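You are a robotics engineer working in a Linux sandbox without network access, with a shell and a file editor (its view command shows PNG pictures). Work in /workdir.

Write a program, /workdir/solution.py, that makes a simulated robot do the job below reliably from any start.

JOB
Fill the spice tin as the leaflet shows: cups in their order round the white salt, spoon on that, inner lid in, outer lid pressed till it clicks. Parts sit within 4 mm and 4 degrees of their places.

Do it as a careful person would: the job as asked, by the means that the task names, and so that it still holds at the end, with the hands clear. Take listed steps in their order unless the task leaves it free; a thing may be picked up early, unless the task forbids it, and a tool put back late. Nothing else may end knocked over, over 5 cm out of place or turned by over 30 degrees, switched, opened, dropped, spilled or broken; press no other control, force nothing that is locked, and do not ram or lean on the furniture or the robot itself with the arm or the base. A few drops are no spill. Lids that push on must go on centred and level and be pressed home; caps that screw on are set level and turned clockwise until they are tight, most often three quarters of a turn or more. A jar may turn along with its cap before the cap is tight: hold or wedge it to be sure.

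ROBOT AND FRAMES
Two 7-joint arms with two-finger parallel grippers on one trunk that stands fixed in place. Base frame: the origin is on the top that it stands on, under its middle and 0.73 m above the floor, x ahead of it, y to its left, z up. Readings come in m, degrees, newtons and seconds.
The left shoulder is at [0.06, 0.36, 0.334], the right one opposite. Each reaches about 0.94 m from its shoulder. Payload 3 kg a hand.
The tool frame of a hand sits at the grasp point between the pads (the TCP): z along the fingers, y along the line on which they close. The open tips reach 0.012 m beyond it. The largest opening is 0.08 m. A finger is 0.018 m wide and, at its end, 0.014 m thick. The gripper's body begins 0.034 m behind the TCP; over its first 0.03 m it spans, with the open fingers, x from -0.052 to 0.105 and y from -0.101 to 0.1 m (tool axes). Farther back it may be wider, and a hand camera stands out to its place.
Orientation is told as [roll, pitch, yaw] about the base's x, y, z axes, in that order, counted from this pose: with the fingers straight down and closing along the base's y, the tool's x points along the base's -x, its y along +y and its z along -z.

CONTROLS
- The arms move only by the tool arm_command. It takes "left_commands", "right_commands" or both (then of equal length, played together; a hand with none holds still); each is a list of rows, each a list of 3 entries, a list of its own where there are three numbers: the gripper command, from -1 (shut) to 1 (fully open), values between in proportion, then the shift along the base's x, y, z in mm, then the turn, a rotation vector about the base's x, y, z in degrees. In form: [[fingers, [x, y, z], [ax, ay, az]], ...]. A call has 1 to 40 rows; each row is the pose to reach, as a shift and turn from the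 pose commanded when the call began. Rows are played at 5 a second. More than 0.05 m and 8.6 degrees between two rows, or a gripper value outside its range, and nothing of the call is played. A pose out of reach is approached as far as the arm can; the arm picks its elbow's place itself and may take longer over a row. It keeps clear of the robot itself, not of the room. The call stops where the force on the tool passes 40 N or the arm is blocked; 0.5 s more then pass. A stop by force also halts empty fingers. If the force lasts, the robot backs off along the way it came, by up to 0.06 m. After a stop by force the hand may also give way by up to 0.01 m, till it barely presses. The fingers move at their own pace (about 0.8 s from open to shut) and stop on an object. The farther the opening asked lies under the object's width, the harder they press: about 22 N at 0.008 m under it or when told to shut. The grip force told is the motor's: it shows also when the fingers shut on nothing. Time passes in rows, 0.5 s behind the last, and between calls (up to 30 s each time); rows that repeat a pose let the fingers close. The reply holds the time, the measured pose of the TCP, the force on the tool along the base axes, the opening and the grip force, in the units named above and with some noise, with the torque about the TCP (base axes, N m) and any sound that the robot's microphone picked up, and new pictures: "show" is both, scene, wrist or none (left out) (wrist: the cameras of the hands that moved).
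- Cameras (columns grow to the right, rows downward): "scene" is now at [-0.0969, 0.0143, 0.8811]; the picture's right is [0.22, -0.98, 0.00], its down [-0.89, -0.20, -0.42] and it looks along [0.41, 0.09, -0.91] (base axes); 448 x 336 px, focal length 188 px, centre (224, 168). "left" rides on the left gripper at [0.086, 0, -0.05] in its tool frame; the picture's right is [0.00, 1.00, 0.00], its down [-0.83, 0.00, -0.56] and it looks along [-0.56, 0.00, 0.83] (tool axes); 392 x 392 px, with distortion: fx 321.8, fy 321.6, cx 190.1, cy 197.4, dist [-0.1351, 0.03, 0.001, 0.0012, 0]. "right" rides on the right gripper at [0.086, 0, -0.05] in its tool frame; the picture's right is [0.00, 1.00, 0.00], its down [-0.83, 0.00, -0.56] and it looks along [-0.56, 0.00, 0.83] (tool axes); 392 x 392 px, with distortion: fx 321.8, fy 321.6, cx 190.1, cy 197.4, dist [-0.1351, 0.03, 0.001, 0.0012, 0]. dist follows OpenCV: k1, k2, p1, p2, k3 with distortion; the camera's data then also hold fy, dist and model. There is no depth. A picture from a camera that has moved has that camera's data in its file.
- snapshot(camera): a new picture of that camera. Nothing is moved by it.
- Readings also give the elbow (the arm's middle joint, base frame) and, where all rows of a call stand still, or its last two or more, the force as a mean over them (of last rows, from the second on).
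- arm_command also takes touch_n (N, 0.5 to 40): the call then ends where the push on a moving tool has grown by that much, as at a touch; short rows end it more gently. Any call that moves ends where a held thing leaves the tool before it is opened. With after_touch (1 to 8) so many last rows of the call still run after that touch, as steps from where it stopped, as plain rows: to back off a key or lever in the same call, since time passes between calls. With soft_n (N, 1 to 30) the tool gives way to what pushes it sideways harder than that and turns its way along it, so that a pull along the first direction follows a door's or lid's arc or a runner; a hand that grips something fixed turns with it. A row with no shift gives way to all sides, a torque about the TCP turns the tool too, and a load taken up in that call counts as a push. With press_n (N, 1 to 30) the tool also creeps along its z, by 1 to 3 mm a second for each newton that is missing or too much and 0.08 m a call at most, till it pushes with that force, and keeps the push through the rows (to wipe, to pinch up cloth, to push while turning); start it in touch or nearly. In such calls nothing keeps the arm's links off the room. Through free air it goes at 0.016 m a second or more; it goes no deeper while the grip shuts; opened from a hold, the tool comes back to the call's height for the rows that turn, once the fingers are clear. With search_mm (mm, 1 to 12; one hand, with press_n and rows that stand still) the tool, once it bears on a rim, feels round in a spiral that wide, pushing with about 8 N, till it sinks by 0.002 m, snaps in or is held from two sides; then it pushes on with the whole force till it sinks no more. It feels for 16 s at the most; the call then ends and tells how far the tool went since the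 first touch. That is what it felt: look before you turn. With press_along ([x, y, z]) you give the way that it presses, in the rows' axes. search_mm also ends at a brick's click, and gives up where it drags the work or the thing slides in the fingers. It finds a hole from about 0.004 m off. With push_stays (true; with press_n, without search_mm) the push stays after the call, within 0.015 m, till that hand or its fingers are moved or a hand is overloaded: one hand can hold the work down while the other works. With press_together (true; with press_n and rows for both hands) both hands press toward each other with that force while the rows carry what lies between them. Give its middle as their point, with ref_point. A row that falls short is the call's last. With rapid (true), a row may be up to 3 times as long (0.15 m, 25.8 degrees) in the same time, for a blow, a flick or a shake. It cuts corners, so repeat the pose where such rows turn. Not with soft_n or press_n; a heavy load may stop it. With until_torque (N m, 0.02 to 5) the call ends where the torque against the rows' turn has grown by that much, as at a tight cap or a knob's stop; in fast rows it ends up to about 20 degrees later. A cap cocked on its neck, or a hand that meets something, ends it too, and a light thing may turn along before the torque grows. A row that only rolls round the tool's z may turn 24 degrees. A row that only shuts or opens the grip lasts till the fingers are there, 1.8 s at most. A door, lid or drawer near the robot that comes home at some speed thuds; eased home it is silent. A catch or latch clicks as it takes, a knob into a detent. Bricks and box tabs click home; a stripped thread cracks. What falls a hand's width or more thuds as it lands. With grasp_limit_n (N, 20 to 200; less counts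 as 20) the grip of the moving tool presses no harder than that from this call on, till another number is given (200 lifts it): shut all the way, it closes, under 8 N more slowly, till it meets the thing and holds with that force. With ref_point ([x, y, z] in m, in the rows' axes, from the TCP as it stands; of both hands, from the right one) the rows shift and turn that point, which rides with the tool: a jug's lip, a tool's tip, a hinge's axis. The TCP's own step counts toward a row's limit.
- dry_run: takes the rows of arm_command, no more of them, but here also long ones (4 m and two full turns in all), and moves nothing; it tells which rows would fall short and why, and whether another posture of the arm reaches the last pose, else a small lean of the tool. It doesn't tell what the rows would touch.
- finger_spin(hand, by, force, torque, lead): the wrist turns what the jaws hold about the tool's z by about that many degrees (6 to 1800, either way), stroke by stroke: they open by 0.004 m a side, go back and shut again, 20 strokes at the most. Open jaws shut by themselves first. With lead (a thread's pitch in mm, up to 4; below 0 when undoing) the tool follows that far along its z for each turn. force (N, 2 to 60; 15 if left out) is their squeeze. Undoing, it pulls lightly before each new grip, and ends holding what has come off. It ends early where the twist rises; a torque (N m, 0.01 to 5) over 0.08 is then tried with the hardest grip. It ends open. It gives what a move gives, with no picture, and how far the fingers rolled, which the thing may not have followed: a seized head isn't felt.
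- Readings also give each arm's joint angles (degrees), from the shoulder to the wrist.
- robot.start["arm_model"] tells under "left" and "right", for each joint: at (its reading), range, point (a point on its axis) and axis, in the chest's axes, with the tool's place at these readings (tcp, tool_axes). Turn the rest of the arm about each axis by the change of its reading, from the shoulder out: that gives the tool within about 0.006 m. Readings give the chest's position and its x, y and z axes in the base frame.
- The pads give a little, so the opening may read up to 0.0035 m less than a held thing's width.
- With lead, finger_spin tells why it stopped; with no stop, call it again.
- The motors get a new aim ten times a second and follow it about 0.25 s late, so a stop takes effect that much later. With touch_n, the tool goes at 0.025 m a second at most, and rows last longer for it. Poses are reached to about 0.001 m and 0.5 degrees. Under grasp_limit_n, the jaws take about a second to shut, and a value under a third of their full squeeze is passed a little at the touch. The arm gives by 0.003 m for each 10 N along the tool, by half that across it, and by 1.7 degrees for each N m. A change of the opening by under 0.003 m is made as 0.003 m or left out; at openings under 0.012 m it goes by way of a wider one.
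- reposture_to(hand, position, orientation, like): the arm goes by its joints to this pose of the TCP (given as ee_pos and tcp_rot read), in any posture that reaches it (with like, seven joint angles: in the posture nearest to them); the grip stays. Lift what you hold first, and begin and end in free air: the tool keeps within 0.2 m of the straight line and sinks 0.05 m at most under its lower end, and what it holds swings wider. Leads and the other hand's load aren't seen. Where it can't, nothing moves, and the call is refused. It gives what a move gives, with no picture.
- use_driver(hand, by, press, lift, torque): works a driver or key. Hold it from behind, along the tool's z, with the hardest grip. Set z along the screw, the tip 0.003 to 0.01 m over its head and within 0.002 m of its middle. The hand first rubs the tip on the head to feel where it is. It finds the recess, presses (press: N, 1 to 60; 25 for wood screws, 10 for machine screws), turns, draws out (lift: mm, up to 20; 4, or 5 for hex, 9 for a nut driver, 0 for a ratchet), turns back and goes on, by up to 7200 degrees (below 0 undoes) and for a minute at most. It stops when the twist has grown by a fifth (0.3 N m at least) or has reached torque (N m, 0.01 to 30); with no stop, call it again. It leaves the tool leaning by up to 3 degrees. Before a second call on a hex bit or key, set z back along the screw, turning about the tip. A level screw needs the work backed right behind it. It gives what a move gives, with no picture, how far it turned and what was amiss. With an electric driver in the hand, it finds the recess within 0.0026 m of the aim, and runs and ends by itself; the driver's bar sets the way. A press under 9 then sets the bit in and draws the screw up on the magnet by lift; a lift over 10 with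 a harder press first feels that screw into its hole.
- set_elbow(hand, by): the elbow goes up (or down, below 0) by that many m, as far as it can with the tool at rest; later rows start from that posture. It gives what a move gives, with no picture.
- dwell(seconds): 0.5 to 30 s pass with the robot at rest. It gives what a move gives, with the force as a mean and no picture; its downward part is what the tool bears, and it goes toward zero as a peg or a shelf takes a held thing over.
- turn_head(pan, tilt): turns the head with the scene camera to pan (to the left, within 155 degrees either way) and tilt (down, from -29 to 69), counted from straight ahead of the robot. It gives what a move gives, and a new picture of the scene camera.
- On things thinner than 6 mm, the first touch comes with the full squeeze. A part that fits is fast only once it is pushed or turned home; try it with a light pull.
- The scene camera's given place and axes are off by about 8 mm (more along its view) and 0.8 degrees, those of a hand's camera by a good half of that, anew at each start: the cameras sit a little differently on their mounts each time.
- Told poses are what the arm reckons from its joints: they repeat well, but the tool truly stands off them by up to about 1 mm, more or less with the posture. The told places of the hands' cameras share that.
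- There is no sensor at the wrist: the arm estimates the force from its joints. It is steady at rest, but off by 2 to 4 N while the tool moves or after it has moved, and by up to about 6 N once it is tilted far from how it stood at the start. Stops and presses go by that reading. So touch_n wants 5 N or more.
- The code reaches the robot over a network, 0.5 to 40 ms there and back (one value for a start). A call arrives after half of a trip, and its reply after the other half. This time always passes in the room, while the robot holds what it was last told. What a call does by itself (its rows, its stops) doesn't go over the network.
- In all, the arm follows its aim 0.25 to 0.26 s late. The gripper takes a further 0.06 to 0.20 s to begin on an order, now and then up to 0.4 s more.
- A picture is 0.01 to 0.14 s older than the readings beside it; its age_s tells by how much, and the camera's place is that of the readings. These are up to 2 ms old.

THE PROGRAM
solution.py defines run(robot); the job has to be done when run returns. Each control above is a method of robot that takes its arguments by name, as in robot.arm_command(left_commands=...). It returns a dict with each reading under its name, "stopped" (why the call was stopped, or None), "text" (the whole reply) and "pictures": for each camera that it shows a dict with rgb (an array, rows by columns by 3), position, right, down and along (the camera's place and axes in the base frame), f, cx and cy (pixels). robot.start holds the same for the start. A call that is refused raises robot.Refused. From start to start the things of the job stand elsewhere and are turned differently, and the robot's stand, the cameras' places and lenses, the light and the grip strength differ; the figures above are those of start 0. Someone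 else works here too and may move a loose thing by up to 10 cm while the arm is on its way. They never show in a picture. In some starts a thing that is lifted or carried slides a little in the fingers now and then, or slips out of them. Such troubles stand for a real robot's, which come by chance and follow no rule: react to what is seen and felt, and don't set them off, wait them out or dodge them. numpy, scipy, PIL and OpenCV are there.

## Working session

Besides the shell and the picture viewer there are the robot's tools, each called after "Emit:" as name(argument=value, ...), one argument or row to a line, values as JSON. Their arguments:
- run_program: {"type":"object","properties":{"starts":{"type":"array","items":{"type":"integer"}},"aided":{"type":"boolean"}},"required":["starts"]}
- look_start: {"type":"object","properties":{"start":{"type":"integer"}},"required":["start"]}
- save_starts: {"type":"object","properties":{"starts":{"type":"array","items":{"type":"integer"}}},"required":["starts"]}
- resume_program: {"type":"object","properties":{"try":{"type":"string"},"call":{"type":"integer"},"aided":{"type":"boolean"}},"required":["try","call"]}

Start 0 reads:
time: 0.0
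left_ee_pos: [0.4531, 0.4961, 0.3067]
left_tcp_rot: [0.0, 0.0, 0.0]
left_force: [0.0, 0.0, 0.0]
left_ft_torque: [0.0, 0.0, 0.0]
left_opening: 0.0799
left_grip_force: 0.1
left_joint angles: [-21.3, -21.2, 2.2, 144.9, 0.9, 56.2, -19.8]
left_elbow: [0.026, 0.344, 0.6579]
right_ee_pos: [0.6945, -0.36, 0.306]
right_tcp_rot: [0.0, 0.0, 0.0]
right_force: [0.0, 0.0, 0.0]
right_ft_torque: [0.0, 0.0, 0.0]
right_opening: 0.0799
right_grip_force: 0.1
right_joint angles: [0.0, 16.1, 0.0, 101.0, 0.0, 62.9, 0.0]
right_elbow: [0.2271, -0.36, 0.6153]
chest position: [-0.0, -0.0001, 0.3339]
chest axes: [[1.0, 0.0, 0.0], [0.0, 1.0, 0.0], [0.0, 0.0, 1.0]]
head pan, tilt: [12.8, 65.3]
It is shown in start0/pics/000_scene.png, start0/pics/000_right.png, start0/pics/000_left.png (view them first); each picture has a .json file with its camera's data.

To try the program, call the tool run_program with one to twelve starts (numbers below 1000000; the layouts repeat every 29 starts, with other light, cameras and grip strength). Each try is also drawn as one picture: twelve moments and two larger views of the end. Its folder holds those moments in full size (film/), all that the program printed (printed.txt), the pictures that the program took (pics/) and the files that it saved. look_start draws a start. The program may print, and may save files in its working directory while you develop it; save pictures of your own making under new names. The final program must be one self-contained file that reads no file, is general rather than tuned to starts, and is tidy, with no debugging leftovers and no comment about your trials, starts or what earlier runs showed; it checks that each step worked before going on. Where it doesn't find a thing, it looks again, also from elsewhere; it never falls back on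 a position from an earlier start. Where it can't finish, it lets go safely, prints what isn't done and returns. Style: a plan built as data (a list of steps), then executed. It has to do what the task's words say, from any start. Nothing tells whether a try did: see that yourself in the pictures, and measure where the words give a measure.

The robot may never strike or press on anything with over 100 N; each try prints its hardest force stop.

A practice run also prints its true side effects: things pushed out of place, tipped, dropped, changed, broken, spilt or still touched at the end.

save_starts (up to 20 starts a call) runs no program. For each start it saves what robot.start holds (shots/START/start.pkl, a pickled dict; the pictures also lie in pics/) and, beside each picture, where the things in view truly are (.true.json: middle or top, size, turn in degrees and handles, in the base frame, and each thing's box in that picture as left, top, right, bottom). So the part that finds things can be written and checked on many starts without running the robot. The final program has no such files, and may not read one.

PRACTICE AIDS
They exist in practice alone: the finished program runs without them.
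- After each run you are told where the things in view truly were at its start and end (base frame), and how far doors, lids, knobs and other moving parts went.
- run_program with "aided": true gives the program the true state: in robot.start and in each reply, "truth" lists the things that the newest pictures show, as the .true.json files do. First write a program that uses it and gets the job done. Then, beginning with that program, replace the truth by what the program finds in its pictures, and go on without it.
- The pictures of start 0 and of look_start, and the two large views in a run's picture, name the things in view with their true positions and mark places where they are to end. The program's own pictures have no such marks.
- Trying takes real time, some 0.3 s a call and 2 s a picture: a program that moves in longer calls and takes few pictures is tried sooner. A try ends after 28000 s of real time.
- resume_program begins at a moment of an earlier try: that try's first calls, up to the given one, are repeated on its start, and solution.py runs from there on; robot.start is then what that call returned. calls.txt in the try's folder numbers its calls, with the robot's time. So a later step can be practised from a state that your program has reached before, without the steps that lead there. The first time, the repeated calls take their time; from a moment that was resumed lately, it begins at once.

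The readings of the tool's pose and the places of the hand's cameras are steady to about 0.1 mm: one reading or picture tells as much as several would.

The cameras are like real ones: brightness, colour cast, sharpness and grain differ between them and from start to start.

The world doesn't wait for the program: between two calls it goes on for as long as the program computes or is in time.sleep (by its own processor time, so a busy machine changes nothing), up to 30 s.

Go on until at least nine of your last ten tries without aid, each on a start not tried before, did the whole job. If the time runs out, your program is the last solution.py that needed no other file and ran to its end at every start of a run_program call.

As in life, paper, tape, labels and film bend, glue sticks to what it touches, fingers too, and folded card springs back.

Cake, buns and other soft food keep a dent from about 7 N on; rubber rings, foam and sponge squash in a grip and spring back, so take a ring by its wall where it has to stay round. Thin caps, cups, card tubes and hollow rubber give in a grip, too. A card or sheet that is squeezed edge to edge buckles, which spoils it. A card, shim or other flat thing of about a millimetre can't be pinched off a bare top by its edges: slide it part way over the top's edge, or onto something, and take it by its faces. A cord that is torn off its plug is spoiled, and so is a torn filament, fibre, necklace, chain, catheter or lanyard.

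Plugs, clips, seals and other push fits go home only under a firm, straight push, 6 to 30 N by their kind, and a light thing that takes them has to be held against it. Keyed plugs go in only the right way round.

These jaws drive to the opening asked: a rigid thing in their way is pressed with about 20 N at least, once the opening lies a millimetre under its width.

```bash
cd /workdir; ls -laR . | head -50; for f in start0/pics/*.json; do echo $f; cat $f; echo; done; nproc; python3 -V
```

```text
.:
total 16
drwxr-xr-x  4 agent agent 4096 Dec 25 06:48 .
drwxr-xr-x 22 root  root  4096 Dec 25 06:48 ..
drwxr-xr-x  2 agent agent 4096 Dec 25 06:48 pics
drwxr-xr-x  3 agent agent 4096 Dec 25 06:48 start0

./pics:
total 8
drwxr-xr-x 2 agent agent 4096 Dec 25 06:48 .
drwxr-xr-x 4 agent agent 4096 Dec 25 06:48 ..

./start0:
total 12
drwxr-xr-x 3 agent agent 4096 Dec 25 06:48 .
drwxr-xr-x 4 agent agent 4096 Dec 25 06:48 ..
drwxr-xr-x 2 agent agent 4096 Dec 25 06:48 pics

./start0/pics:
total 568
drwxr-xr-x 2 agent agent   4096 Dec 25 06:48 .
drwxr-xr-x 3 agent agent   4096 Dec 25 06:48 ..
-rw-r--r-- 1 agent agent    271 Jan  1  1970 000_left.json
-rw-r--r-- 1 agent agent 164986 Jan  1  1970 000_left.png
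-rw-r--r-- 1 agent agent    272 Jan  1  1970 000_right.json
-rw-r--r-- 1 agent agent 165421 Jan  1  1970 000_right.png
-rw-r--r-- 1 agent agent    196 Jan  1  1970 000_scene.json
-rw-r--r-- 1 agent agent 221599 Jan  1  1970 000_scene.png
start0/pics/000_left.json
{"position": [0.3665, 0.4959, 0.3564], "right": [-0.0011, 1.0, -0.0002], "down": [0.8275, 0.0011, 0.5613], "along": [0.5613, 0.0004, -0.8275], "f": 321.8, "cx": 190.1, "cy": 197.4, "fy": 321.6, "dist": [-0.1351, 0.03, 0.001, 0.0012, 0], "model": "radial", "age_s": 0.026}
start0/pics/000_right.json
{"position": [0.6078, -0.3592, 0.3563], "right": [-0.0011, 1.0, -0.0005], "down": [0.8279, 0.0012, 0.5608], "along": [0.5608, 0.0002, -0.8279], "f": 321.8, "cx": 190.1, "cy": 197.4, "fy": 321.6, "dist": [-0.1351, 0.03, 0.001, 0.0012, 0], "model": "radial", "age_s": 0.032}
start0/pics/000_scene.json
{"position": [-0.0969, 0.0143, 0.8811], "right": [0.221, -0.9753, 0.0], "down": [-0.886, -0.2008, -0.418], "along": [0.4077, 0.0924, -0.9084], "f": 188.1, "cx": 224.0, "cy": 168.0, "age_s": 0.022}
2
Python 3.13.15
```

View /workdir/start0/pics/000_scene.png

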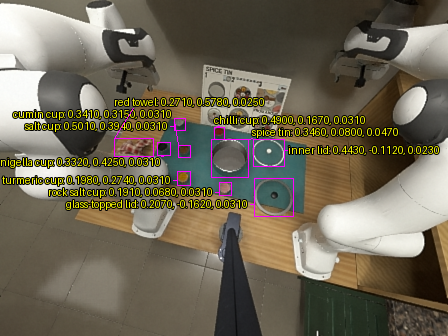

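View /workdir/start0/pics/000_right.png

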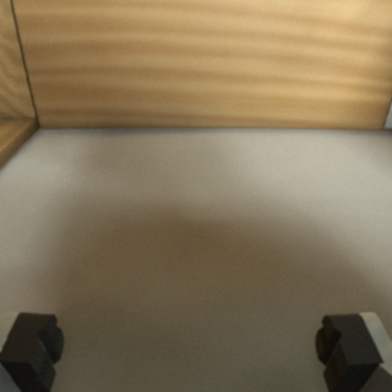

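View /workdir/start0/pics/000_left.png

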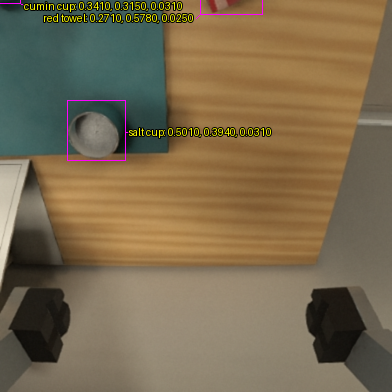

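Emit:
save_starts(
  starts=[0,1,2,3,4,5,6,7,8,9,10,11,12,13,14],
)

```text
shots/0: start.pkl, pics/000_scene.true.json, pics/000_right.true.json, pics/000_left.true.json
shots/1: start.pkl, pics/000_scene.true.json, pics/000_right.true.json, pics/000_left.true.json
shots/2: start.pkl, pics/000_scene.true.json, pics/000_right.true.json, pics/000_left.true.json
shots/3: start.pkl, pics/000_scene.true.json, pics/000_right.true.json, pics/000_left.true.json
shots/4: start.pkl, pics/000_scene.true.json, pics/000_right.true.json, pics/000_left.true.json
shots/5: start.pkl, pics/000_scene.true.json, pics/000_right.true.json, pics/000_left.true.json
shots/6: start.pkl, pics/000_scene.true.json, pics/000_right.true.json, pics/000_left.true.json
shots/7: start.pkl, pics/000_scene.true.json, pics/000_right.true.json, pics/000_left.true.json
shots/8: start.pkl, pics/000_scene.true.json, pics/000_right.true.json, pics/000_left.true.json
shots/9: start.pkl, pics/000_scene.true.json, pics/000_right.true.json, pics/000_left.true.json
shots/10: start.pkl, pics/000_scene.true.json, pics/000_right.true.json, pics/000_left.true.json
shots/11: start.pkl, pics/000_scene.true.json, pics/000_right.true.json, pics/000_left.true.json
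shots/12: start.pkl, pics/000_scene.true.json, pics/000_right.true.json, pics/000_left.true.json
shots/13: start.pkl, pics/000_scene.true.json, pics/000_right.true.json, pics/000_left.true.json
shots/14: start.pkl, pics/000_scene.true.json, pics/000_right.true.json, pics/000_left.true.json
```

Emit:
look_start(
  start=1,
)

```text
time: 0.0
left_ee_pos: [0.5323, 0.1469, 0.3674]
left_tcp_rot: [0.0, 0.0, 0.0]
left_force: [0.0, 0.0, 0.0]
left_ft_torque: [0.0, 0.0, 0.0]
left_opening: 0.0799
left_grip_force: 0.0
left_joint angles: [19.3, -6.5, 4.8, 120.8, 0.6, 65.7, 23.8]
left_elbow: [0.101, 0.3379, 0.6572]
right_ee_pos: [0.4664, -0.2635, 0.3314]
right_tcp_rot: [0.0, 0.0, -0.1]
right_force: [0.0, 0.0, 0.0]
right_ft_torque: [0.0, 0.0, 0.0]
right_opening: 0.0799
right_grip_force: 0.0
right_joint angles: [5.0, -22.7, 7.8, 142.3, 3.5, 60.3, 10.6]
right_elbow: [0.0121, -0.3532, 0.657]
chest position: [0.0001, 0.0002, 0.3341]
chest axes: [[1.0, 0.0, 0.0], [0.0, 1.0, 0.0], [0.0, 0.0, 1.0]]
head pan, tilt: [-18.3, 63.8]
pictures: runs/002_start1/pics/000_scene.png, runs/002_start1/pics/000_right.png, runs/002_start1/pics/000_left.png
```

```bash
cd /workdir; ls -R shots/0 runs; cat shots/0/pics/000_scene.true.json; echo; cat shots/0/pics/000_left.true.json; python3 -c "
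import pickle
d=pickle.load(open('shots/0/start.pkl','rb'))
for k,v in d.items():
    if k=='pictures':
        for c,p in v.items(): print(c,{a:(b if a!='rgb' else b.shape) for a,b in p.items()})
    else: print(k,v)
"
```

```text
runs:
002_start1

runs/002_start1:
pics

runs/002_start1/pics:
000_left.json
000_left.png
000_right.json
000_right.png
000_scene.json
000_scene.png

shots/0:
pics
start.pkl

shots/0/pics:
000_left.json
000_left.png
000_left.true.json
000_right.json
000_right.png
000_right.true.json
000_scene.json
000_scene.png
000_scene.true.json
{"time_s": 0.0, "things": [{"name": "spice tin", "centre": [0.346, 0.08, 0.047], "size": [0.175, 0.175, 0.07], "yaw": -90.0, "tilt": 0, "foot_top_z": [0.012, 0.082], "box": [211, 139, 248, 177]}, {"name": "salt cup", "centre": [0.501, 0.394, 0.031], "size": [0.054, 0.054, 0.038], "yaw": 127.0, "tilt": 0, "foot_top_z": [0.012, 0.05], "box": [174, 118, 185, 130]}, {"name": "turmeric cup", "centre": [0.198, 0.274, 0.031], "size": [0.054, 0.054, 0.038], "yaw": -130.0, "tilt": 0, "foot_top_z": [0.012, 0.05], "box": [177, 171, 190, 185]}, {"name": "nigella cup", "centre": [0.332, 0.425, 0.031], "size": [0.054, 0.054, 0.038], "yaw": 52.0, "tilt": 0, "foot_top_z": [0.012, 0.05], "box": [157, 142, 170, 155]}, {"name": "chilli cup", "centre": [0.49, 0.167, 0.031], "size": [0.054, 0.054, 0.038], "yaw": -26.0, "tilt": 0, "foot_top_z": [0.012, 0.05], "box": [214, 127, 224, 139]}, {"name": "rock salt cup", "centre": [0.191, 0.068, 0.031], "size": [0.054, 0.054, 0.038], "yaw": 35.0, "tilt": 0, "foot_top_z": [0.012, 0.05], "box": [219, 182, 231, 195]}, {"name": "cumin cup", "centre": [0.341, 0.315, 0.031], "size": [0.054, 0.054, 0.038], "yaw": -90.0, "tilt": 0, "foot_top_z": [0.012, 0.05], "box": [178, 145, 190, 157]}, {"name": "inner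 lid", "centre": [0.443, -0.112, 0.023], "size": [0.164, 0.164, 0.021], "yaw": -90.0, "tilt": 0, "foot_top_z": [0.012, 0.033], "box": [253, 139, 284, 166]}, {"name": "glass-topped lid", "centre": [0.207, -0.162, 0.031], "size": [0.183, 0.183, 0.037], "yaw": -149.0, "tilt": 0, "foot_top_z": [0.012, 0.049], "box": [254, 178, 293, 216]}, {"name": "red towel", "centre": [0.271, 0.578, 0.025], "corners": [[0.184, 0.538, 0.013], [0.388, 0.519, 0.001], [0.35, 0.638, 0.005], [0.188, 0.635, 0.005]], "top_z": 0.076, "own_corners": [[0.364, 0.506, 0.001], [0.257, 0.598, 0.001], [0.221, 0.512, 0.001], [0.352, 0.622, 0.001]], "lies_open": 0.21, "box": [114, 138, 153, 156]}]}
{"time_s": 0.0, "things": [{"name": "spice tin", "centre": [0.346, 0.08, 0.047], "size": [0.175, 0.175, 0.07], "yaw": -90.0, "tilt": 0, "foot_top_z": [0.012, 0.082]}, {"name": "salt cup", "centre": [0.501, 0.394, 0.031], "size": [0.054, 0.054, 0.038], "yaw": 127.0, "tilt": 0, "foot_top_z": [0.012, 0.05], "box": [67, 100, 125, 160]}, {"name": "turmeric cup", "centre": [0.198, 0.274, 0.031], "size": [0.054, 0.054, 0.038], "yaw": -130.0, "tilt": 0, "foot_top_z": [0.012, 0.05]}, {"name": "nigella cup", "centre": [0.332, 0.425, 0.031], "size": [0.054, 0.054, 0.038], "yaw": 52.0, "tilt": 0, "foot_top_z": [0.012, 0.05]}, {"name": "chilli cup", "centre": [0.49, 0.167, 0.031], "size": [0.054, 0.054, 0.038], "yaw": -26.0, "tilt": 0, "foot_top_z": [0.012, 0.05]}, {"name": "rock salt cup", "centre": [0.191, 0.068, 0.031], "size": [0.054, 0.054, 0.038], "yaw": 35.0, "tilt": 0, "foot_top_z": [0.012, 0.05]}, {"name": "cumin cup", "centre": [0.341, 0.315, 0.031], "size": [0.054, 0.054, 0.038], "yaw": -90.0, "tilt": 0, "foot_top_z": [0.012, 0.05], "box": [-12, -7, 20, 3]}, {"name": "inner lid", "centre": [0.443, -0.112, 0.023], "size":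 [0.164, 0.164, 0.021], "yaw": -90.0, "tilt": 0, "foot_top_z": [0.012, 0.033]}, {"name": "glass-topped lid", "centre": [0.207, -0.162, 0.031], "size": [0.183, 0.183, 0.037], "yaw": -149.0, "tilt": 0, "foot_top_z": [0.012, 0.049]}, {"name": "red towel", "centre": [0.271, 0.578, 0.025], "corners": [[0.184, 0.538, 0.013], [0.388, 0.519, 0.001], [0.35, 0.638, 0.005], [0.188, 0.635, 0.005]], "top_z": 0.076, "own_corners": [[0.364, 0.506, 0.001], [0.257, 0.598, 0.001], [0.221, 0.512, 0.001], [0.352, 0.622, 0.001]], "lies_open": 0.21, "box": [200, -14, 262, 14]}]}stopped None
text time: 0.0
left_ee_pos: [0.4531, 0.4961, 0.3067]
left_tcp_rot: [0.0, 0.0, 0.0]
left_force: [0.0, 0.0, 0.0]
left_ft_torque: [0.0, 0.0, 0.0]
left_opening: 0.0799
left_grip_force: 0.1
left_joint angles: [-21.3, -21.2, 2.2, 144.9, 0.9, 56.2, -19.8]
left_elbow: [0.026, 0.344, 0.6579]
right_ee_pos: [0.6945, -0.36, 0.306]
right_tcp_rot: [0.0, 0.0, 0.0]
right_force: [0.0, 0.0, 0.0]
right_ft_torque: [0.0, 0.0, 0.0]
right_opening: 0.0799
right_grip_force: 0.1
right_joint angles: [0.0, 16.1, 0.0, 101.0, 0.0, 62.9, 0.0]
right_elbow: [0.2271, -0.36, 0.6153]
chest position: [-0.0, -0.0001, 0.3339]
chest axes: [[1.0, 0.0, 0.0], [0.0, 1.0, 0.0], [0.0, 0.0, 1.0]]
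head pan, tilt: [12.8, 65.3]
time 0.0
left_ee_pos [0.4531, 0.4961, 0.3067]
left_tcp_rot [0.0, 0.0, 0.0]
left_force [0.0, 0.0, 0.0]
left_ft_torque [0.0, 0.0, 0.0]
left_opening 0.0799
left_grip_force 0.1
left_joint angles [-21.3, -21.2, 2.2, 144.9, 0.9, 56.2, -19.8]
left_elbow [0.026, 0.344, 0.6579]
right_ee_pos [0.6945, -0.36, 0.306]
right_tcp_rot [0.0, 0.0, 0.0]
right_force [0.0, 0.0, 0.0]
right_ft_torque [0.0, 0.0, 0.0]
right_opening 0.0799
right_grip_force 0.1
right_joint angles [0.0, 16.1, 0.0, 101.0, 0.0, 62.9, 0.0]
right_elbow [0.2271, -0.36, 0.6153]
chest position [-0.0, -0.0001, 0.3339]
chest axes [[1.0, 0.0, 0.0], [0.0, 1.0, 0.0], [0.0, 0.0, 1.0]]
head pan, tilt [12.8, 65.3]
scene {'position': array([-0.0969,  0.0143,  0.8811]), 'right': array([ 0.221 , -0.9753,  0.    ]), 'down': array([-0.886 , -0.2008, -0.418 ]), 'along': array([ 0.4077,  0.0924, -0.9084]), 'f': 188.1, 'cx': 224.0, 'cy': 168.0, 'age_s': 0.022, 'rgb': (336, 448, 3)}
right {'position': array([ 0.6078, -0.3592,  0.3563]), 'right': array([-1.1e-03,  1.0e+00, -5.0e-04]), 'down': array([0.8279, 0.0012, 0.5608]), 'along': array([ 5.608e-01,  2.000e-04, -8.279e-01]), 'f': 321.8, 'cx': 190.1, 'cy': 197.4, 'fy': 321.6, 'dist': array([-0.1351,  0.03  ,  0.001 ,  0.0012,  0.    ]), 'model': 'radial', 'age_s': 0.032, 'rgb': (392, 392, 3)}
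left {'position': array([0.3665, 0.4959, 0.3564]), 'right': array([-1.1e-03,  1.0e+00, -2.0e-04]), 'down': array([0.8275, 0.0011, 0.5613]), 'along': array([ 5.613e-01,  4.000e-04, -8.275e-01]), 'f': 321.8, 'cx': 190.1, 'cy': 197.4, 'fy': 321.6, 'dist': array([-0.1351,  0.03  ,  0.001 ,  0.0012,  0.    ]), 'model': 'radial', 'age_s': 0.026, 'rgb': (392, 392, 3)}
arm_model {'left': {'at': [-21.34, -21.19, 2.16, 144.92, 0.93, 56.25, -19.84], 'range': [[-164.0, 164.0], [-99.0, 99.0], [-164.0, 164.0], [6.0, 174.0], [-164.0, 164.0], [-33.0, 179.0], [-209.0, 119.0]], 'point': [[0.06, 0.36, 0.0], [0.06, 0.36, 0.0], [-0.0464, 0.3184, 0.2947], [0.0264, 0.3435, 0.3245], [0.3702, 0.4662, 0.1797], [0.3702, 0.4662, 0.1797], [0.453, 0.4961, 0.0728]], 'axis': [[0.0, 0.0, -1.0], [-0.3639, 0.9315, 0.0], [0.3366, 0.1315, -0.9324], [-0.3309, 0.9436, 0.0136], [-0.7821, -0.2823, 0.5555], [-0.3395, 0.9406, 0.0], [-0.0001, -0.0001, 1.0]], 'slides': [False, False, False, False, False, False, False], 'tcp': [0.4531, 0.4961, -0.0272], 'tool_axes': [[-1.0, -0.0001, -0.0001], [-0.0001, 1.0, 0.0001], [0.0001, 0.0001, -1.0]]}, 'right': {'at': [0.03, 16.12, -0.02, 100.98, -0.01, 62.92, 0.01], 'range': [[-164.0, 164.0], [-99.0, 99.0], [-164.0, 164.0], [6.0, 174.0], [-164.0, 164.0], [-33.0, 179.0], [-209.0, 119.0]], 'point': [[0.06, -0.36, 0.0], [0.06, -0.36, 0.0], [0.1477, -0.36, 0.3036], [0.227, -0.3599, 0.2807], [0.6064, -0.3599, 0.1792], [0.6064, -0.3599, 0.1792], [0.6944, -0.3599, 0.0722]], 'axis': [[0.0, 0.0, 1.0], [-0.0005, 1.0, 0.0], [0.2776, 0.0002, 0.9607], [-0.0002, 1.0, -0.0001], [0.8902, 0.0001, -0.4556], [-0.0002, 1.0, -0.0002], [-0.0004, -0.0002, -1.0]], 'slides': [False, False, False, False, False, False, False], 'tcp': [0.6943, -0.3599, -0.0278], 'tool_axes': [[-1.0, -0.0001, 0.0004], [-0.0001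, 1.0, -0.0002], [-0.0004, -0.0002, -1.0]]}}
```

View /workdir/runs/002_start1/pics/000_scene.png

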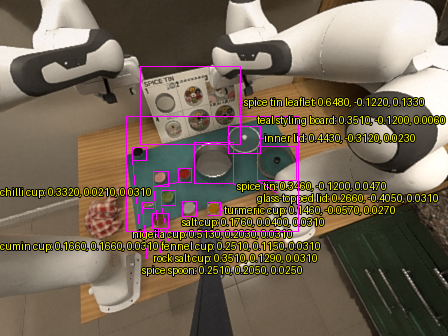

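Emit:
save_starts(
  starts=[15,16,17,18,19,20,21,22,23,24,25,26,27,28],
)

```text
shots/15: start.pkl, pics/000_scene.true.json, pics/000_right.true.json, pics/000_left.true.json
shots/16: start.pkl, pics/000_scene.true.json, pics/000_right.true.json, pics/000_left.true.json
shots/17: start.pkl, pics/000_scene.true.json, pics/000_right.true.json, pics/000_left.true.json
shots/18: start.pkl, pics/000_scene.true.json, pics/000_right.true.json, pics/000_left.true.json
shots/19: start.pkl, pics/000_scene.true.json, pics/000_right.true.json, pics/000_left.true.json
shots/20: start.pkl, pics/000_scene.true.json, pics/000_right.true.json, pics/000_left.true.json
shots/21: start.pkl, pics/000_scene.true.json, pics/000_right.true.json, pics/000_left.true.json
shots/22: start.pkl, pics/000_scene.true.json, pics/000_right.true.json, pics/000_left.true.json
shots/23: start.pkl, pics/000_scene.true.json, pics/000_right.true.json, pics/000_left.true.json
shots/24: start.pkl, pics/000_scene.true.json, pics/000_right.true.json, pics/000_left.true.json
shots/25: start.pkl, pics/000_scene.true.json, pics/000_right.true.json, pics/000_left.true.json
shots/26: start.pkl, pics/000_scene.true.json, pics/000_right.true.json, pics/000_left.true.json
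shots/27: start.pkl, pics/000_scene.true.json, pics/000_right.true.json, pics/000_left.true.json
shots/28: start.pkl, pics/000_scene.true.json, pics/000_right.true.json, pics/000_left.true.json
```

```bash
cd /workdir; cat > tab.py <<'E'
import json,pickle,sys
for s in range(int(sys.argv[1]),int(sys.argv[2])):
    d=pickle.load(open(f'shots/{s}/start.pkl','rb'))
    print('==',s,d['left_ee_pos'],d['right_ee_pos'],d['head pan, tilt'],d['pictures']['scene']['position'],d['pictures']['scene']['f'],d['chest position'])
    for t in json.load(open(f'shots/{s}/pics/000_scene.true.json'))['things']:
        print('   ',t['name'],t.get('centre'),t.get('size'),t.get('yaw'),t.get('tilt'),t.get('foot_top_z'),{k:v for k,v in t.items() if k not in('name','centre','size','yaw','tilt','foot_top_z','box','corners','own_corners')})
E
python3 tab.py 1 9
python3 -c "
import pickle,numpy as np
from PIL import Image
ims=[pickle.load(open(f'shots/{s}/start.pkl','rb'))['pictures']['scene']['rgb'] for s in range(12)]
Image.fromarray(np.vstack([np.hstack(ims[i*4:i*4+4]) for i in range(3)])).save('/tmp/m.png')
Image.fromarray(ims[1][40:260,70:340]).resize((1350,1100),Image.BICUBIC).save('/tmp/m1.png')
"
```

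```text
== 1 [0.5323, 0.1469, 0.3674] [0.4664, -0.2635, 0.3314] [-18.3, 63.8] [-0.0966 -0.021   0.8829] 205.1 [0.0001, 0.0002, 0.3341]
    spice tin [0.346, -0.12, 0.047] [0.175, 0.175, 0.07] -90.0 0 [0.012, 0.082] {}
    salt cup [0.176, 0.04, 0.031] [0.054, 0.054, 0.038] -25.0 0 [0.012, 0.05] {}
    turmeric cup [0.146, -0.057, 0.027] [0.054, 0.054, 0.038] -114.0 21 [-0.004, 0.057] {}
    nigella cup [0.513, 0.203, 0.031] [0.054, 0.054, 0.038] 75.0 0 [0.012, 0.05] {}
    chilli cup [0.332, 0.021, 0.031] [0.054, 0.054, 0.038] 78.0 0 [0.012, 0.05] {}
    fennel cup [0.251, 0.115, 0.031] [0.054, 0.054, 0.038] -90.0 0 [0.012, 0.05] {}
    rock salt cup [0.351, 0.129, 0.031] [0.054, 0.054, 0.038] 165.0 0 [0.012, 0.05] {}
    cumin cup [0.166, 0.166, 0.031] [0.054, 0.054, 0.038] -37.0 0 [0.012, 0.05] {}
    spice spoon [0.251, 0.205, 0.025] [0.044, 0.02, 0.01] -90.0 0 [0.02, 0.03] {}
    inner lid [0.443, -0.312, 0.023] [0.164, 0.164, 0.021] -90.0 0 [0.012, 0.033] {}
    glass-topped lid [0.266, -0.405, 0.031] [0.183, 0.183, 0.037] -90.0 0 [0.012, 0.049] {}
    spice tin leaflet [0.648, -0.122, 0.133] [0.42, 0.193, 0.265] -90.0 0 [0.0, 0.265] {}
    teal styling board [0.351, -0.12, 0.006] [0.78, 0.38, 0.012] -90.0 0 [0.0, 0.012] {}
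== 2 [0.4808, 0.0647, 0.3691] [0.375, -0.3506, 0.3092] [-16.8, 64.3] [-0.0967 -0.0191  0.8823] 188.3 [0.0, 0.0001, 0.3341]
    spice tin [0.359, -0.139, 0.047] [0.175, 0.175, 0.07] -6.0 0 [0.012, 0.082] {}
    salt cup [0.177, 0.124, 0.031] [0.054, 0.054, 0.038] -169.0 0 [0.012, 0.05] {}
    turmeric cup [0.295, 0.064, 0.031] [0.054, 0.054, 0.038] -137.0 0 [0.012, 0.05] {}
    nigella cup [0.319, 0.185, 0.031] [0.054, 0.054, 0.038] 118.0 0 [0.012, 0.05] {}
    chilli cup [0.435, 0.011, 0.031] [0.054, 0.054, 0.038] -91.0 0 [0.012, 0.05] {}
    fennel cup [0.158, 0.026, 0.031] [0.054, 0.054, 0.038] 52.0 0 [0.012, 0.05] {}
    rock salt cup [0.207, -0.122, 0.031] [0.054, 0.054, 0.038] 67.0 0 [0.012, 0.05] {}
    cumin cup [0.518, 0.173, 0.031] [0.054, 0.054, 0.038] -10.0 0 [0.012, 0.05] {}
    inner lid [0.433, -0.331, 0.023] [0.164, 0.164, 0.021] -91.0 0 [0.012, 0.033] {}
    glass-topped lid [0.255, -0.422, 0.031] [0.183, 0.183, 0.037] -91.0 0 [0.012, 0.049] {}
    teal styling board [0.343, -0.138, 0.006] [0.78, 0.38, 0.012] -91.0 0 [0.0, 0.012] {}
    spice tin leaflet [0.647, -0.134, 0.133] [0.42, 0.193, 0.265] -90.0 0 [0.0, 0.265] {}
== 3 [0.4447, 0.4494, 0.3453] [0.6944, -0.3594, 0.24] [28.4, 59.9] [-0.0967  0.0342  0.8875] 170.2 [-0.0, -0.0, 0.3339]
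    spice tin [0.346, 0.08, 0.047] [0.175, 0.175, 0.07] -90.0 0 [0.012, 0.082] {}
    salt cup [0.459, 0.46, 0.031] [0.054, 0.054, 0.038] -41.0 0 [0.012, 0.05] {}
    turmeric cup [0.291, 0.314, 0.031] [0.054, 0.054, 0.038] 27.0 0 [0.012, 0.05] {}
    nigella cup [0.165, 0.283, 0.031] [0.054, 0.054, 0.038] 16.0 0 [0.012, 0.05] {}
    chilli cup [0.497, 0.15, 0.031] [0.054, 0.054, 0.038] -159.0 0 [0.012, 0.05] {}
    fennel cup [0.377, 0.48, 0.028] [0.054, 0.054, 0.038] 95.0 27 [-0.002, 0.058] {}
    rock salt cup [0.397, 0.345, 0.031] [0.054, 0.054, 0.038] -176.0 0 [0.012, 0.05] {}
    cumin cup [0.525, 0.363, 0.031] [0.054, 0.054, 0.038] -138.0 0 [0.012, 0.05] {}
    inner lid [0.443, -0.112, 0.023] [0.164, 0.164, 0.021] -90.0 0 [0.012, 0.033] {}
    glass-topped lid [0.204, -0.145, 0.031] [0.183, 0.183, 0.037] 94.0 0 [0.012, 0.049] {}
    red towel [0.271, 0.578, 0.025] None None None None {'top_z': 0.076, 'lies_open': 0.21}
== 4 [0.5386, 0.0791, 0.2841] [0.5191, -0.3091, 0.3038] [-20.6, 65.4] [-0.0995 -0.0227  0.8811] 190.6 [0.0001, -0.0001, 0.3339]
    spice tin [0.308, -0.103, 0.047] [0.175, 0.175, 0.07] 87.0 0 [0.012, 0.082] {}
    salt cup [0.419, 0.224, 0.031] [0.054, 0.054, 0.038] -136.0 0 [0.012, 0.05] {}
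    turmeric cup [0.205, 0.065, 0.031] [0.054, 0.054, 0.038] -67.0 0 [0.012, 0.05] {}
    nigella cup [0.514, 0.192, 0.031] [0.054, 0.054, 0.038] 174.0 0 [0.012, 0.05] {}
    chilli cup [0.501, -0.096, 0.031] [0.054, 0.054, 0.038] 18.0 0 [0.012, 0.05] {}
    fennel cup [0.148, 0.166, 0.027] [0.054, 0.054, 0.038] 14.0 23 [-0.003, 0.057] {}
    rock salt cup [0.411, 0.116, 0.031] [0.054, 0.054, 0.038] -172.0 0 [0.012, 0.05] {}
    cumin cup [0.321, 0.154, 0.031] [0.054, 0.054, 0.038] -144.0 0 [0.012, 0.05] {}
    inner lid [0.443, -0.312, 0.023] [0.164, 0.164, 0.021] -90.0 0 [0.012, 0.033] {}
    glass-topped lid [0.225, -0.495, 0.028] [0.183, 0.183, 0.037] 96.0 6 [-0.004, 0.059] {}
    spice tin leaflet [0.646, -0.12, 0.133] [0.42, 0.193, 0.265] -90.0 0 [0.0, 0.265] {}
    teal styling board [0.351, -0.12, 0.006] [0.78, 0.38, 0.012] -90.0 0 [0.0, 0.012] {}
== 5 [0.3865, 0.4711, 0.3211] [0.5559, 0.0576, 0.2822] [10.1, 63.8] [-0.0942  0.0116  0.8829] 191.4 [0.0, 0.0001, 0.334]
    spice tin [0.333, 0.096, 0.047] [0.175, 0.175, 0.07] -18.0 0 [0.012, 0.082] {}
    salt cup [0.433, 0.484, 0.027] [0.054, 0.054, 0.038] -75.0 21 [-0.003, 0.056] {}
    turmeric cup [0.149, 0.156, 0.028] [0.054, 0.054, 0.038] -40.0 24 [-0.005, 0.06] {}
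    nigella cup [0.341, 0.4, 0.031] [0.054, 0.054, 0.038] -90.0 0 [0.012, 0.05] {}
    chilli cup [0.492, 0.071, 0.031] [0.054, 0.054, 0.038] 110.0 0 [0.012, 0.05] {}
    fennel cup [0.28, 0.301, 0.031] [0.054, 0.054, 0.038] 141.0 0 [0.012, 0.05] {}
    rock salt cup [0.482, 0.371, 0.031] [0.054, 0.054, 0.038] -29.0 0 [0.012, 0.05] {}
    cumin cup [0.516, 0.451, 0.031] [0.054, 0.054, 0.038] -170.0 0 [0.012, 0.05] {}
    inner lid [0.443, -0.112, 0.023] [0.164, 0.164, 0.021] -90.0 0 [0.012, 0.033] {}
    glass-topped lid [0.222, -0.132, 0.031] [0.183, 0.183, 0.037] 86.0 0 [0.012, 0.049] {}
    spice tin leaflet [0.646, 0.08, 0.133] [0.42, 0.193, 0.265] -90.0 0 [0.0, 0.265] {}
    red towel [0.271, 0.578, 0.025] None None None None {'top_z': 0.076, 'lies_open': 0.21}
    teal styling board [0.351, 0.08, 0.006] [0.78, 0.38, 0.012] -90.0 0 [0.0, 0.012] {}
== 6 [0.4456, 0.4742, 0.3508] [0.6947, -0.3592, 0.2407] [8.8, 64.5] [-0.0949  0.0101  0.8821] 190.8 [-0.0, 0.0001, 0.3341]
    spice tin [0.336, 0.078, 0.047] [0.175, 0.175, 0.07] -91.0 0 [0.012, 0.082] {}
    salt cup [0.417, 0.456, 0.031] [0.054, 0.054, 0.038] -43.0 0 [0.012, 0.05] {}
    turmeric cup [0.194, 0.143, 0.031] [0.054, 0.054, 0.038] 38.0 0 [0.012, 0.05] {}
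    nigella cup [0.161, 0.256, 0.031] [0.054, 0.054, 0.038] 42.0 0 [0.012, 0.05] {}
    chilli cup [0.493, 0.3, 0.031] [0.054, 0.054, 0.038] 151.0 0 [0.012, 0.05] {}
    rock salt cup [0.528, 0.391, 0.031] [0.054, 0.054, 0.038] 20.0 0 [0.012, 0.05] {}
    cumin cup [0.334, 0.314, 0.031] [0.054, 0.054, 0.038] -91.0 0 [0.012, 0.05] {}
    inner lid [0.431, -0.115, 0.023] [0.164, 0.164, 0.021] -91.0 0 [0.012, 0.033] {}
    glass-topped lid [0.235, -0.29, 0.031] [0.183, 0.183, 0.037] 86.0 0 [0.012, 0.049] {}
    red towel [0.271, 0.578, 0.025] None None None None {'top_z': 0.076, 'lies_open': 0.21}
== 7 [0.5634, 0.2003, 0.2823] [0.5004, -0.2516, 0.2893] [-24.1, 64.4] [-0.0997 -0.0269  0.8822] 207.7 [0.0001, -0.0001, 0.3342]
    spice tin [0.365, -0.117, 0.047] [0.175, 0.175, 0.07] 83.0 0 [0.012, 0.082] {}
    salt cup [0.519, 0.149, 0.031] [0.054, 0.054, 0.038] -13.0 0 [0.012, 0.05] {}
    turmeric cup [0.253, 0.117, 0.031] [0.054, 0.054, 0.038] -124.0 0 [0.012, 0.05] {}
    nigella cup [0.171, 0.07, 0.031] [0.054, 0.054, 0.038] 2.0 0 [0.012, 0.05] {}
    chilli cup [0.348, 0.041, 0.031] [0.054, 0.054, 0.038] -2.0 0 [0.012, 0.05] {}
    fennel cup [0.194, -0.162, 0.031] [0.054, 0.054, 0.038] 28.0 0 [0.012, 0.05] {}
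    rock salt cup [0.431, 0.115, 0.031] [0.054, 0.054, 0.038] -90.0 0 [0.012, 0.05] {}
    cumin cup [0.341, 0.115, 0.031] [0.054, 0.054, 0.038] -90.0 0 [0.012, 0.05] {}
    spice spoon [0.251, 0.205, 0.025] [0.044, 0.02, 0.01] -90.0 0 [0.02, 0.03] {}
    inner lid [0.443, -0.312, 0.023] [0.164, 0.164, 0.021] -90.0 0 [0.012, 0.033] {}
    glass-topped lid [0.247, -0.486, 0.031] [0.183, 0.183, 0.037] -97.0 1 [0.011, 0.051] {}
    spice tin leaflet [0.646, -0.12, 0.133] [0.42, 0.193, 0.265] -90.0 0 [0.0, 0.265] {}
    teal styling board [0.351, -0.12, 0.006] [0.78, 0.38, 0.012] -90.0 0 [0.0, 0.012] {}
    red towel [0.271, 0.378, 0.025] None None None None {'top_z': 0.076, 'lies_open': 0.21}
== 8 [0.3024, 0.4341, 0.3495] [0.6944, -0.3602, 0.2409] [8.7, 64.8] [-0.0954  0.0099  0.8817] 224.3 [-0.0001, 0.0001, 0.3341]
    spice tin [0.346, 0.08, 0.047] [0.175, 0.175, 0.07] -90.0 0 [0.012, 0.082] {}
    salt cup [0.473, 0.492, 0.025] [0.054, 0.054, 0.038] -165.0 16 [-0.002, 0.053] {}
    turmeric cup [0.147, 0.255, 0.027] [0.054, 0.054, 0.038] 64.0 22 [-0.004, 0.058] {}
    nigella cup [0.51, 0.398, 0.031] [0.054, 0.054, 0.038] -94.0 0 [0.012, 0.05] {}
    chilli cup [0.382, 0.234, 0.031] [0.054, 0.054, 0.038] 117.0 0 [0.012, 0.05] {}
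    fennel cup [0.187, 0.342, 0.031] [0.054, 0.054, 0.038] 3.0 0 [0.012, 0.05] {}
    rock salt cup [0.203, 0.155, 0.031] [0.054, 0.054, 0.038] 175.0 0 [0.012, 0.05] {}
    cumin cup [0.377, 0.327, 0.031] [0.054, 0.054, 0.038] -161.0 0 [0.012, 0.05] {}
    spice spoon [0.251, 0.405, 0.025] [0.044, 0.02, 0.01] -90.0 0 [0.02, 0.03] {}
    inner lid [0.443, -0.112, 0.023] [0.164, 0.164, 0.021] -90.0 0 [0.012, 0.033] {}
    glass-topped lid [0.216, -0.144, 0.031] [0.183, 0.183, 0.037] -169.0 0 [0.012, 0.049] {}
    spoon rest [0.251, 0.405, 0.016] [0.05, 0.012, 0.008] -90.0 0 [0.012, 0.02] {}
    red towel [0.271, 0.578, 0.025] None None None None {'top_z': 0.076, 'lies_open': 0.21}
```

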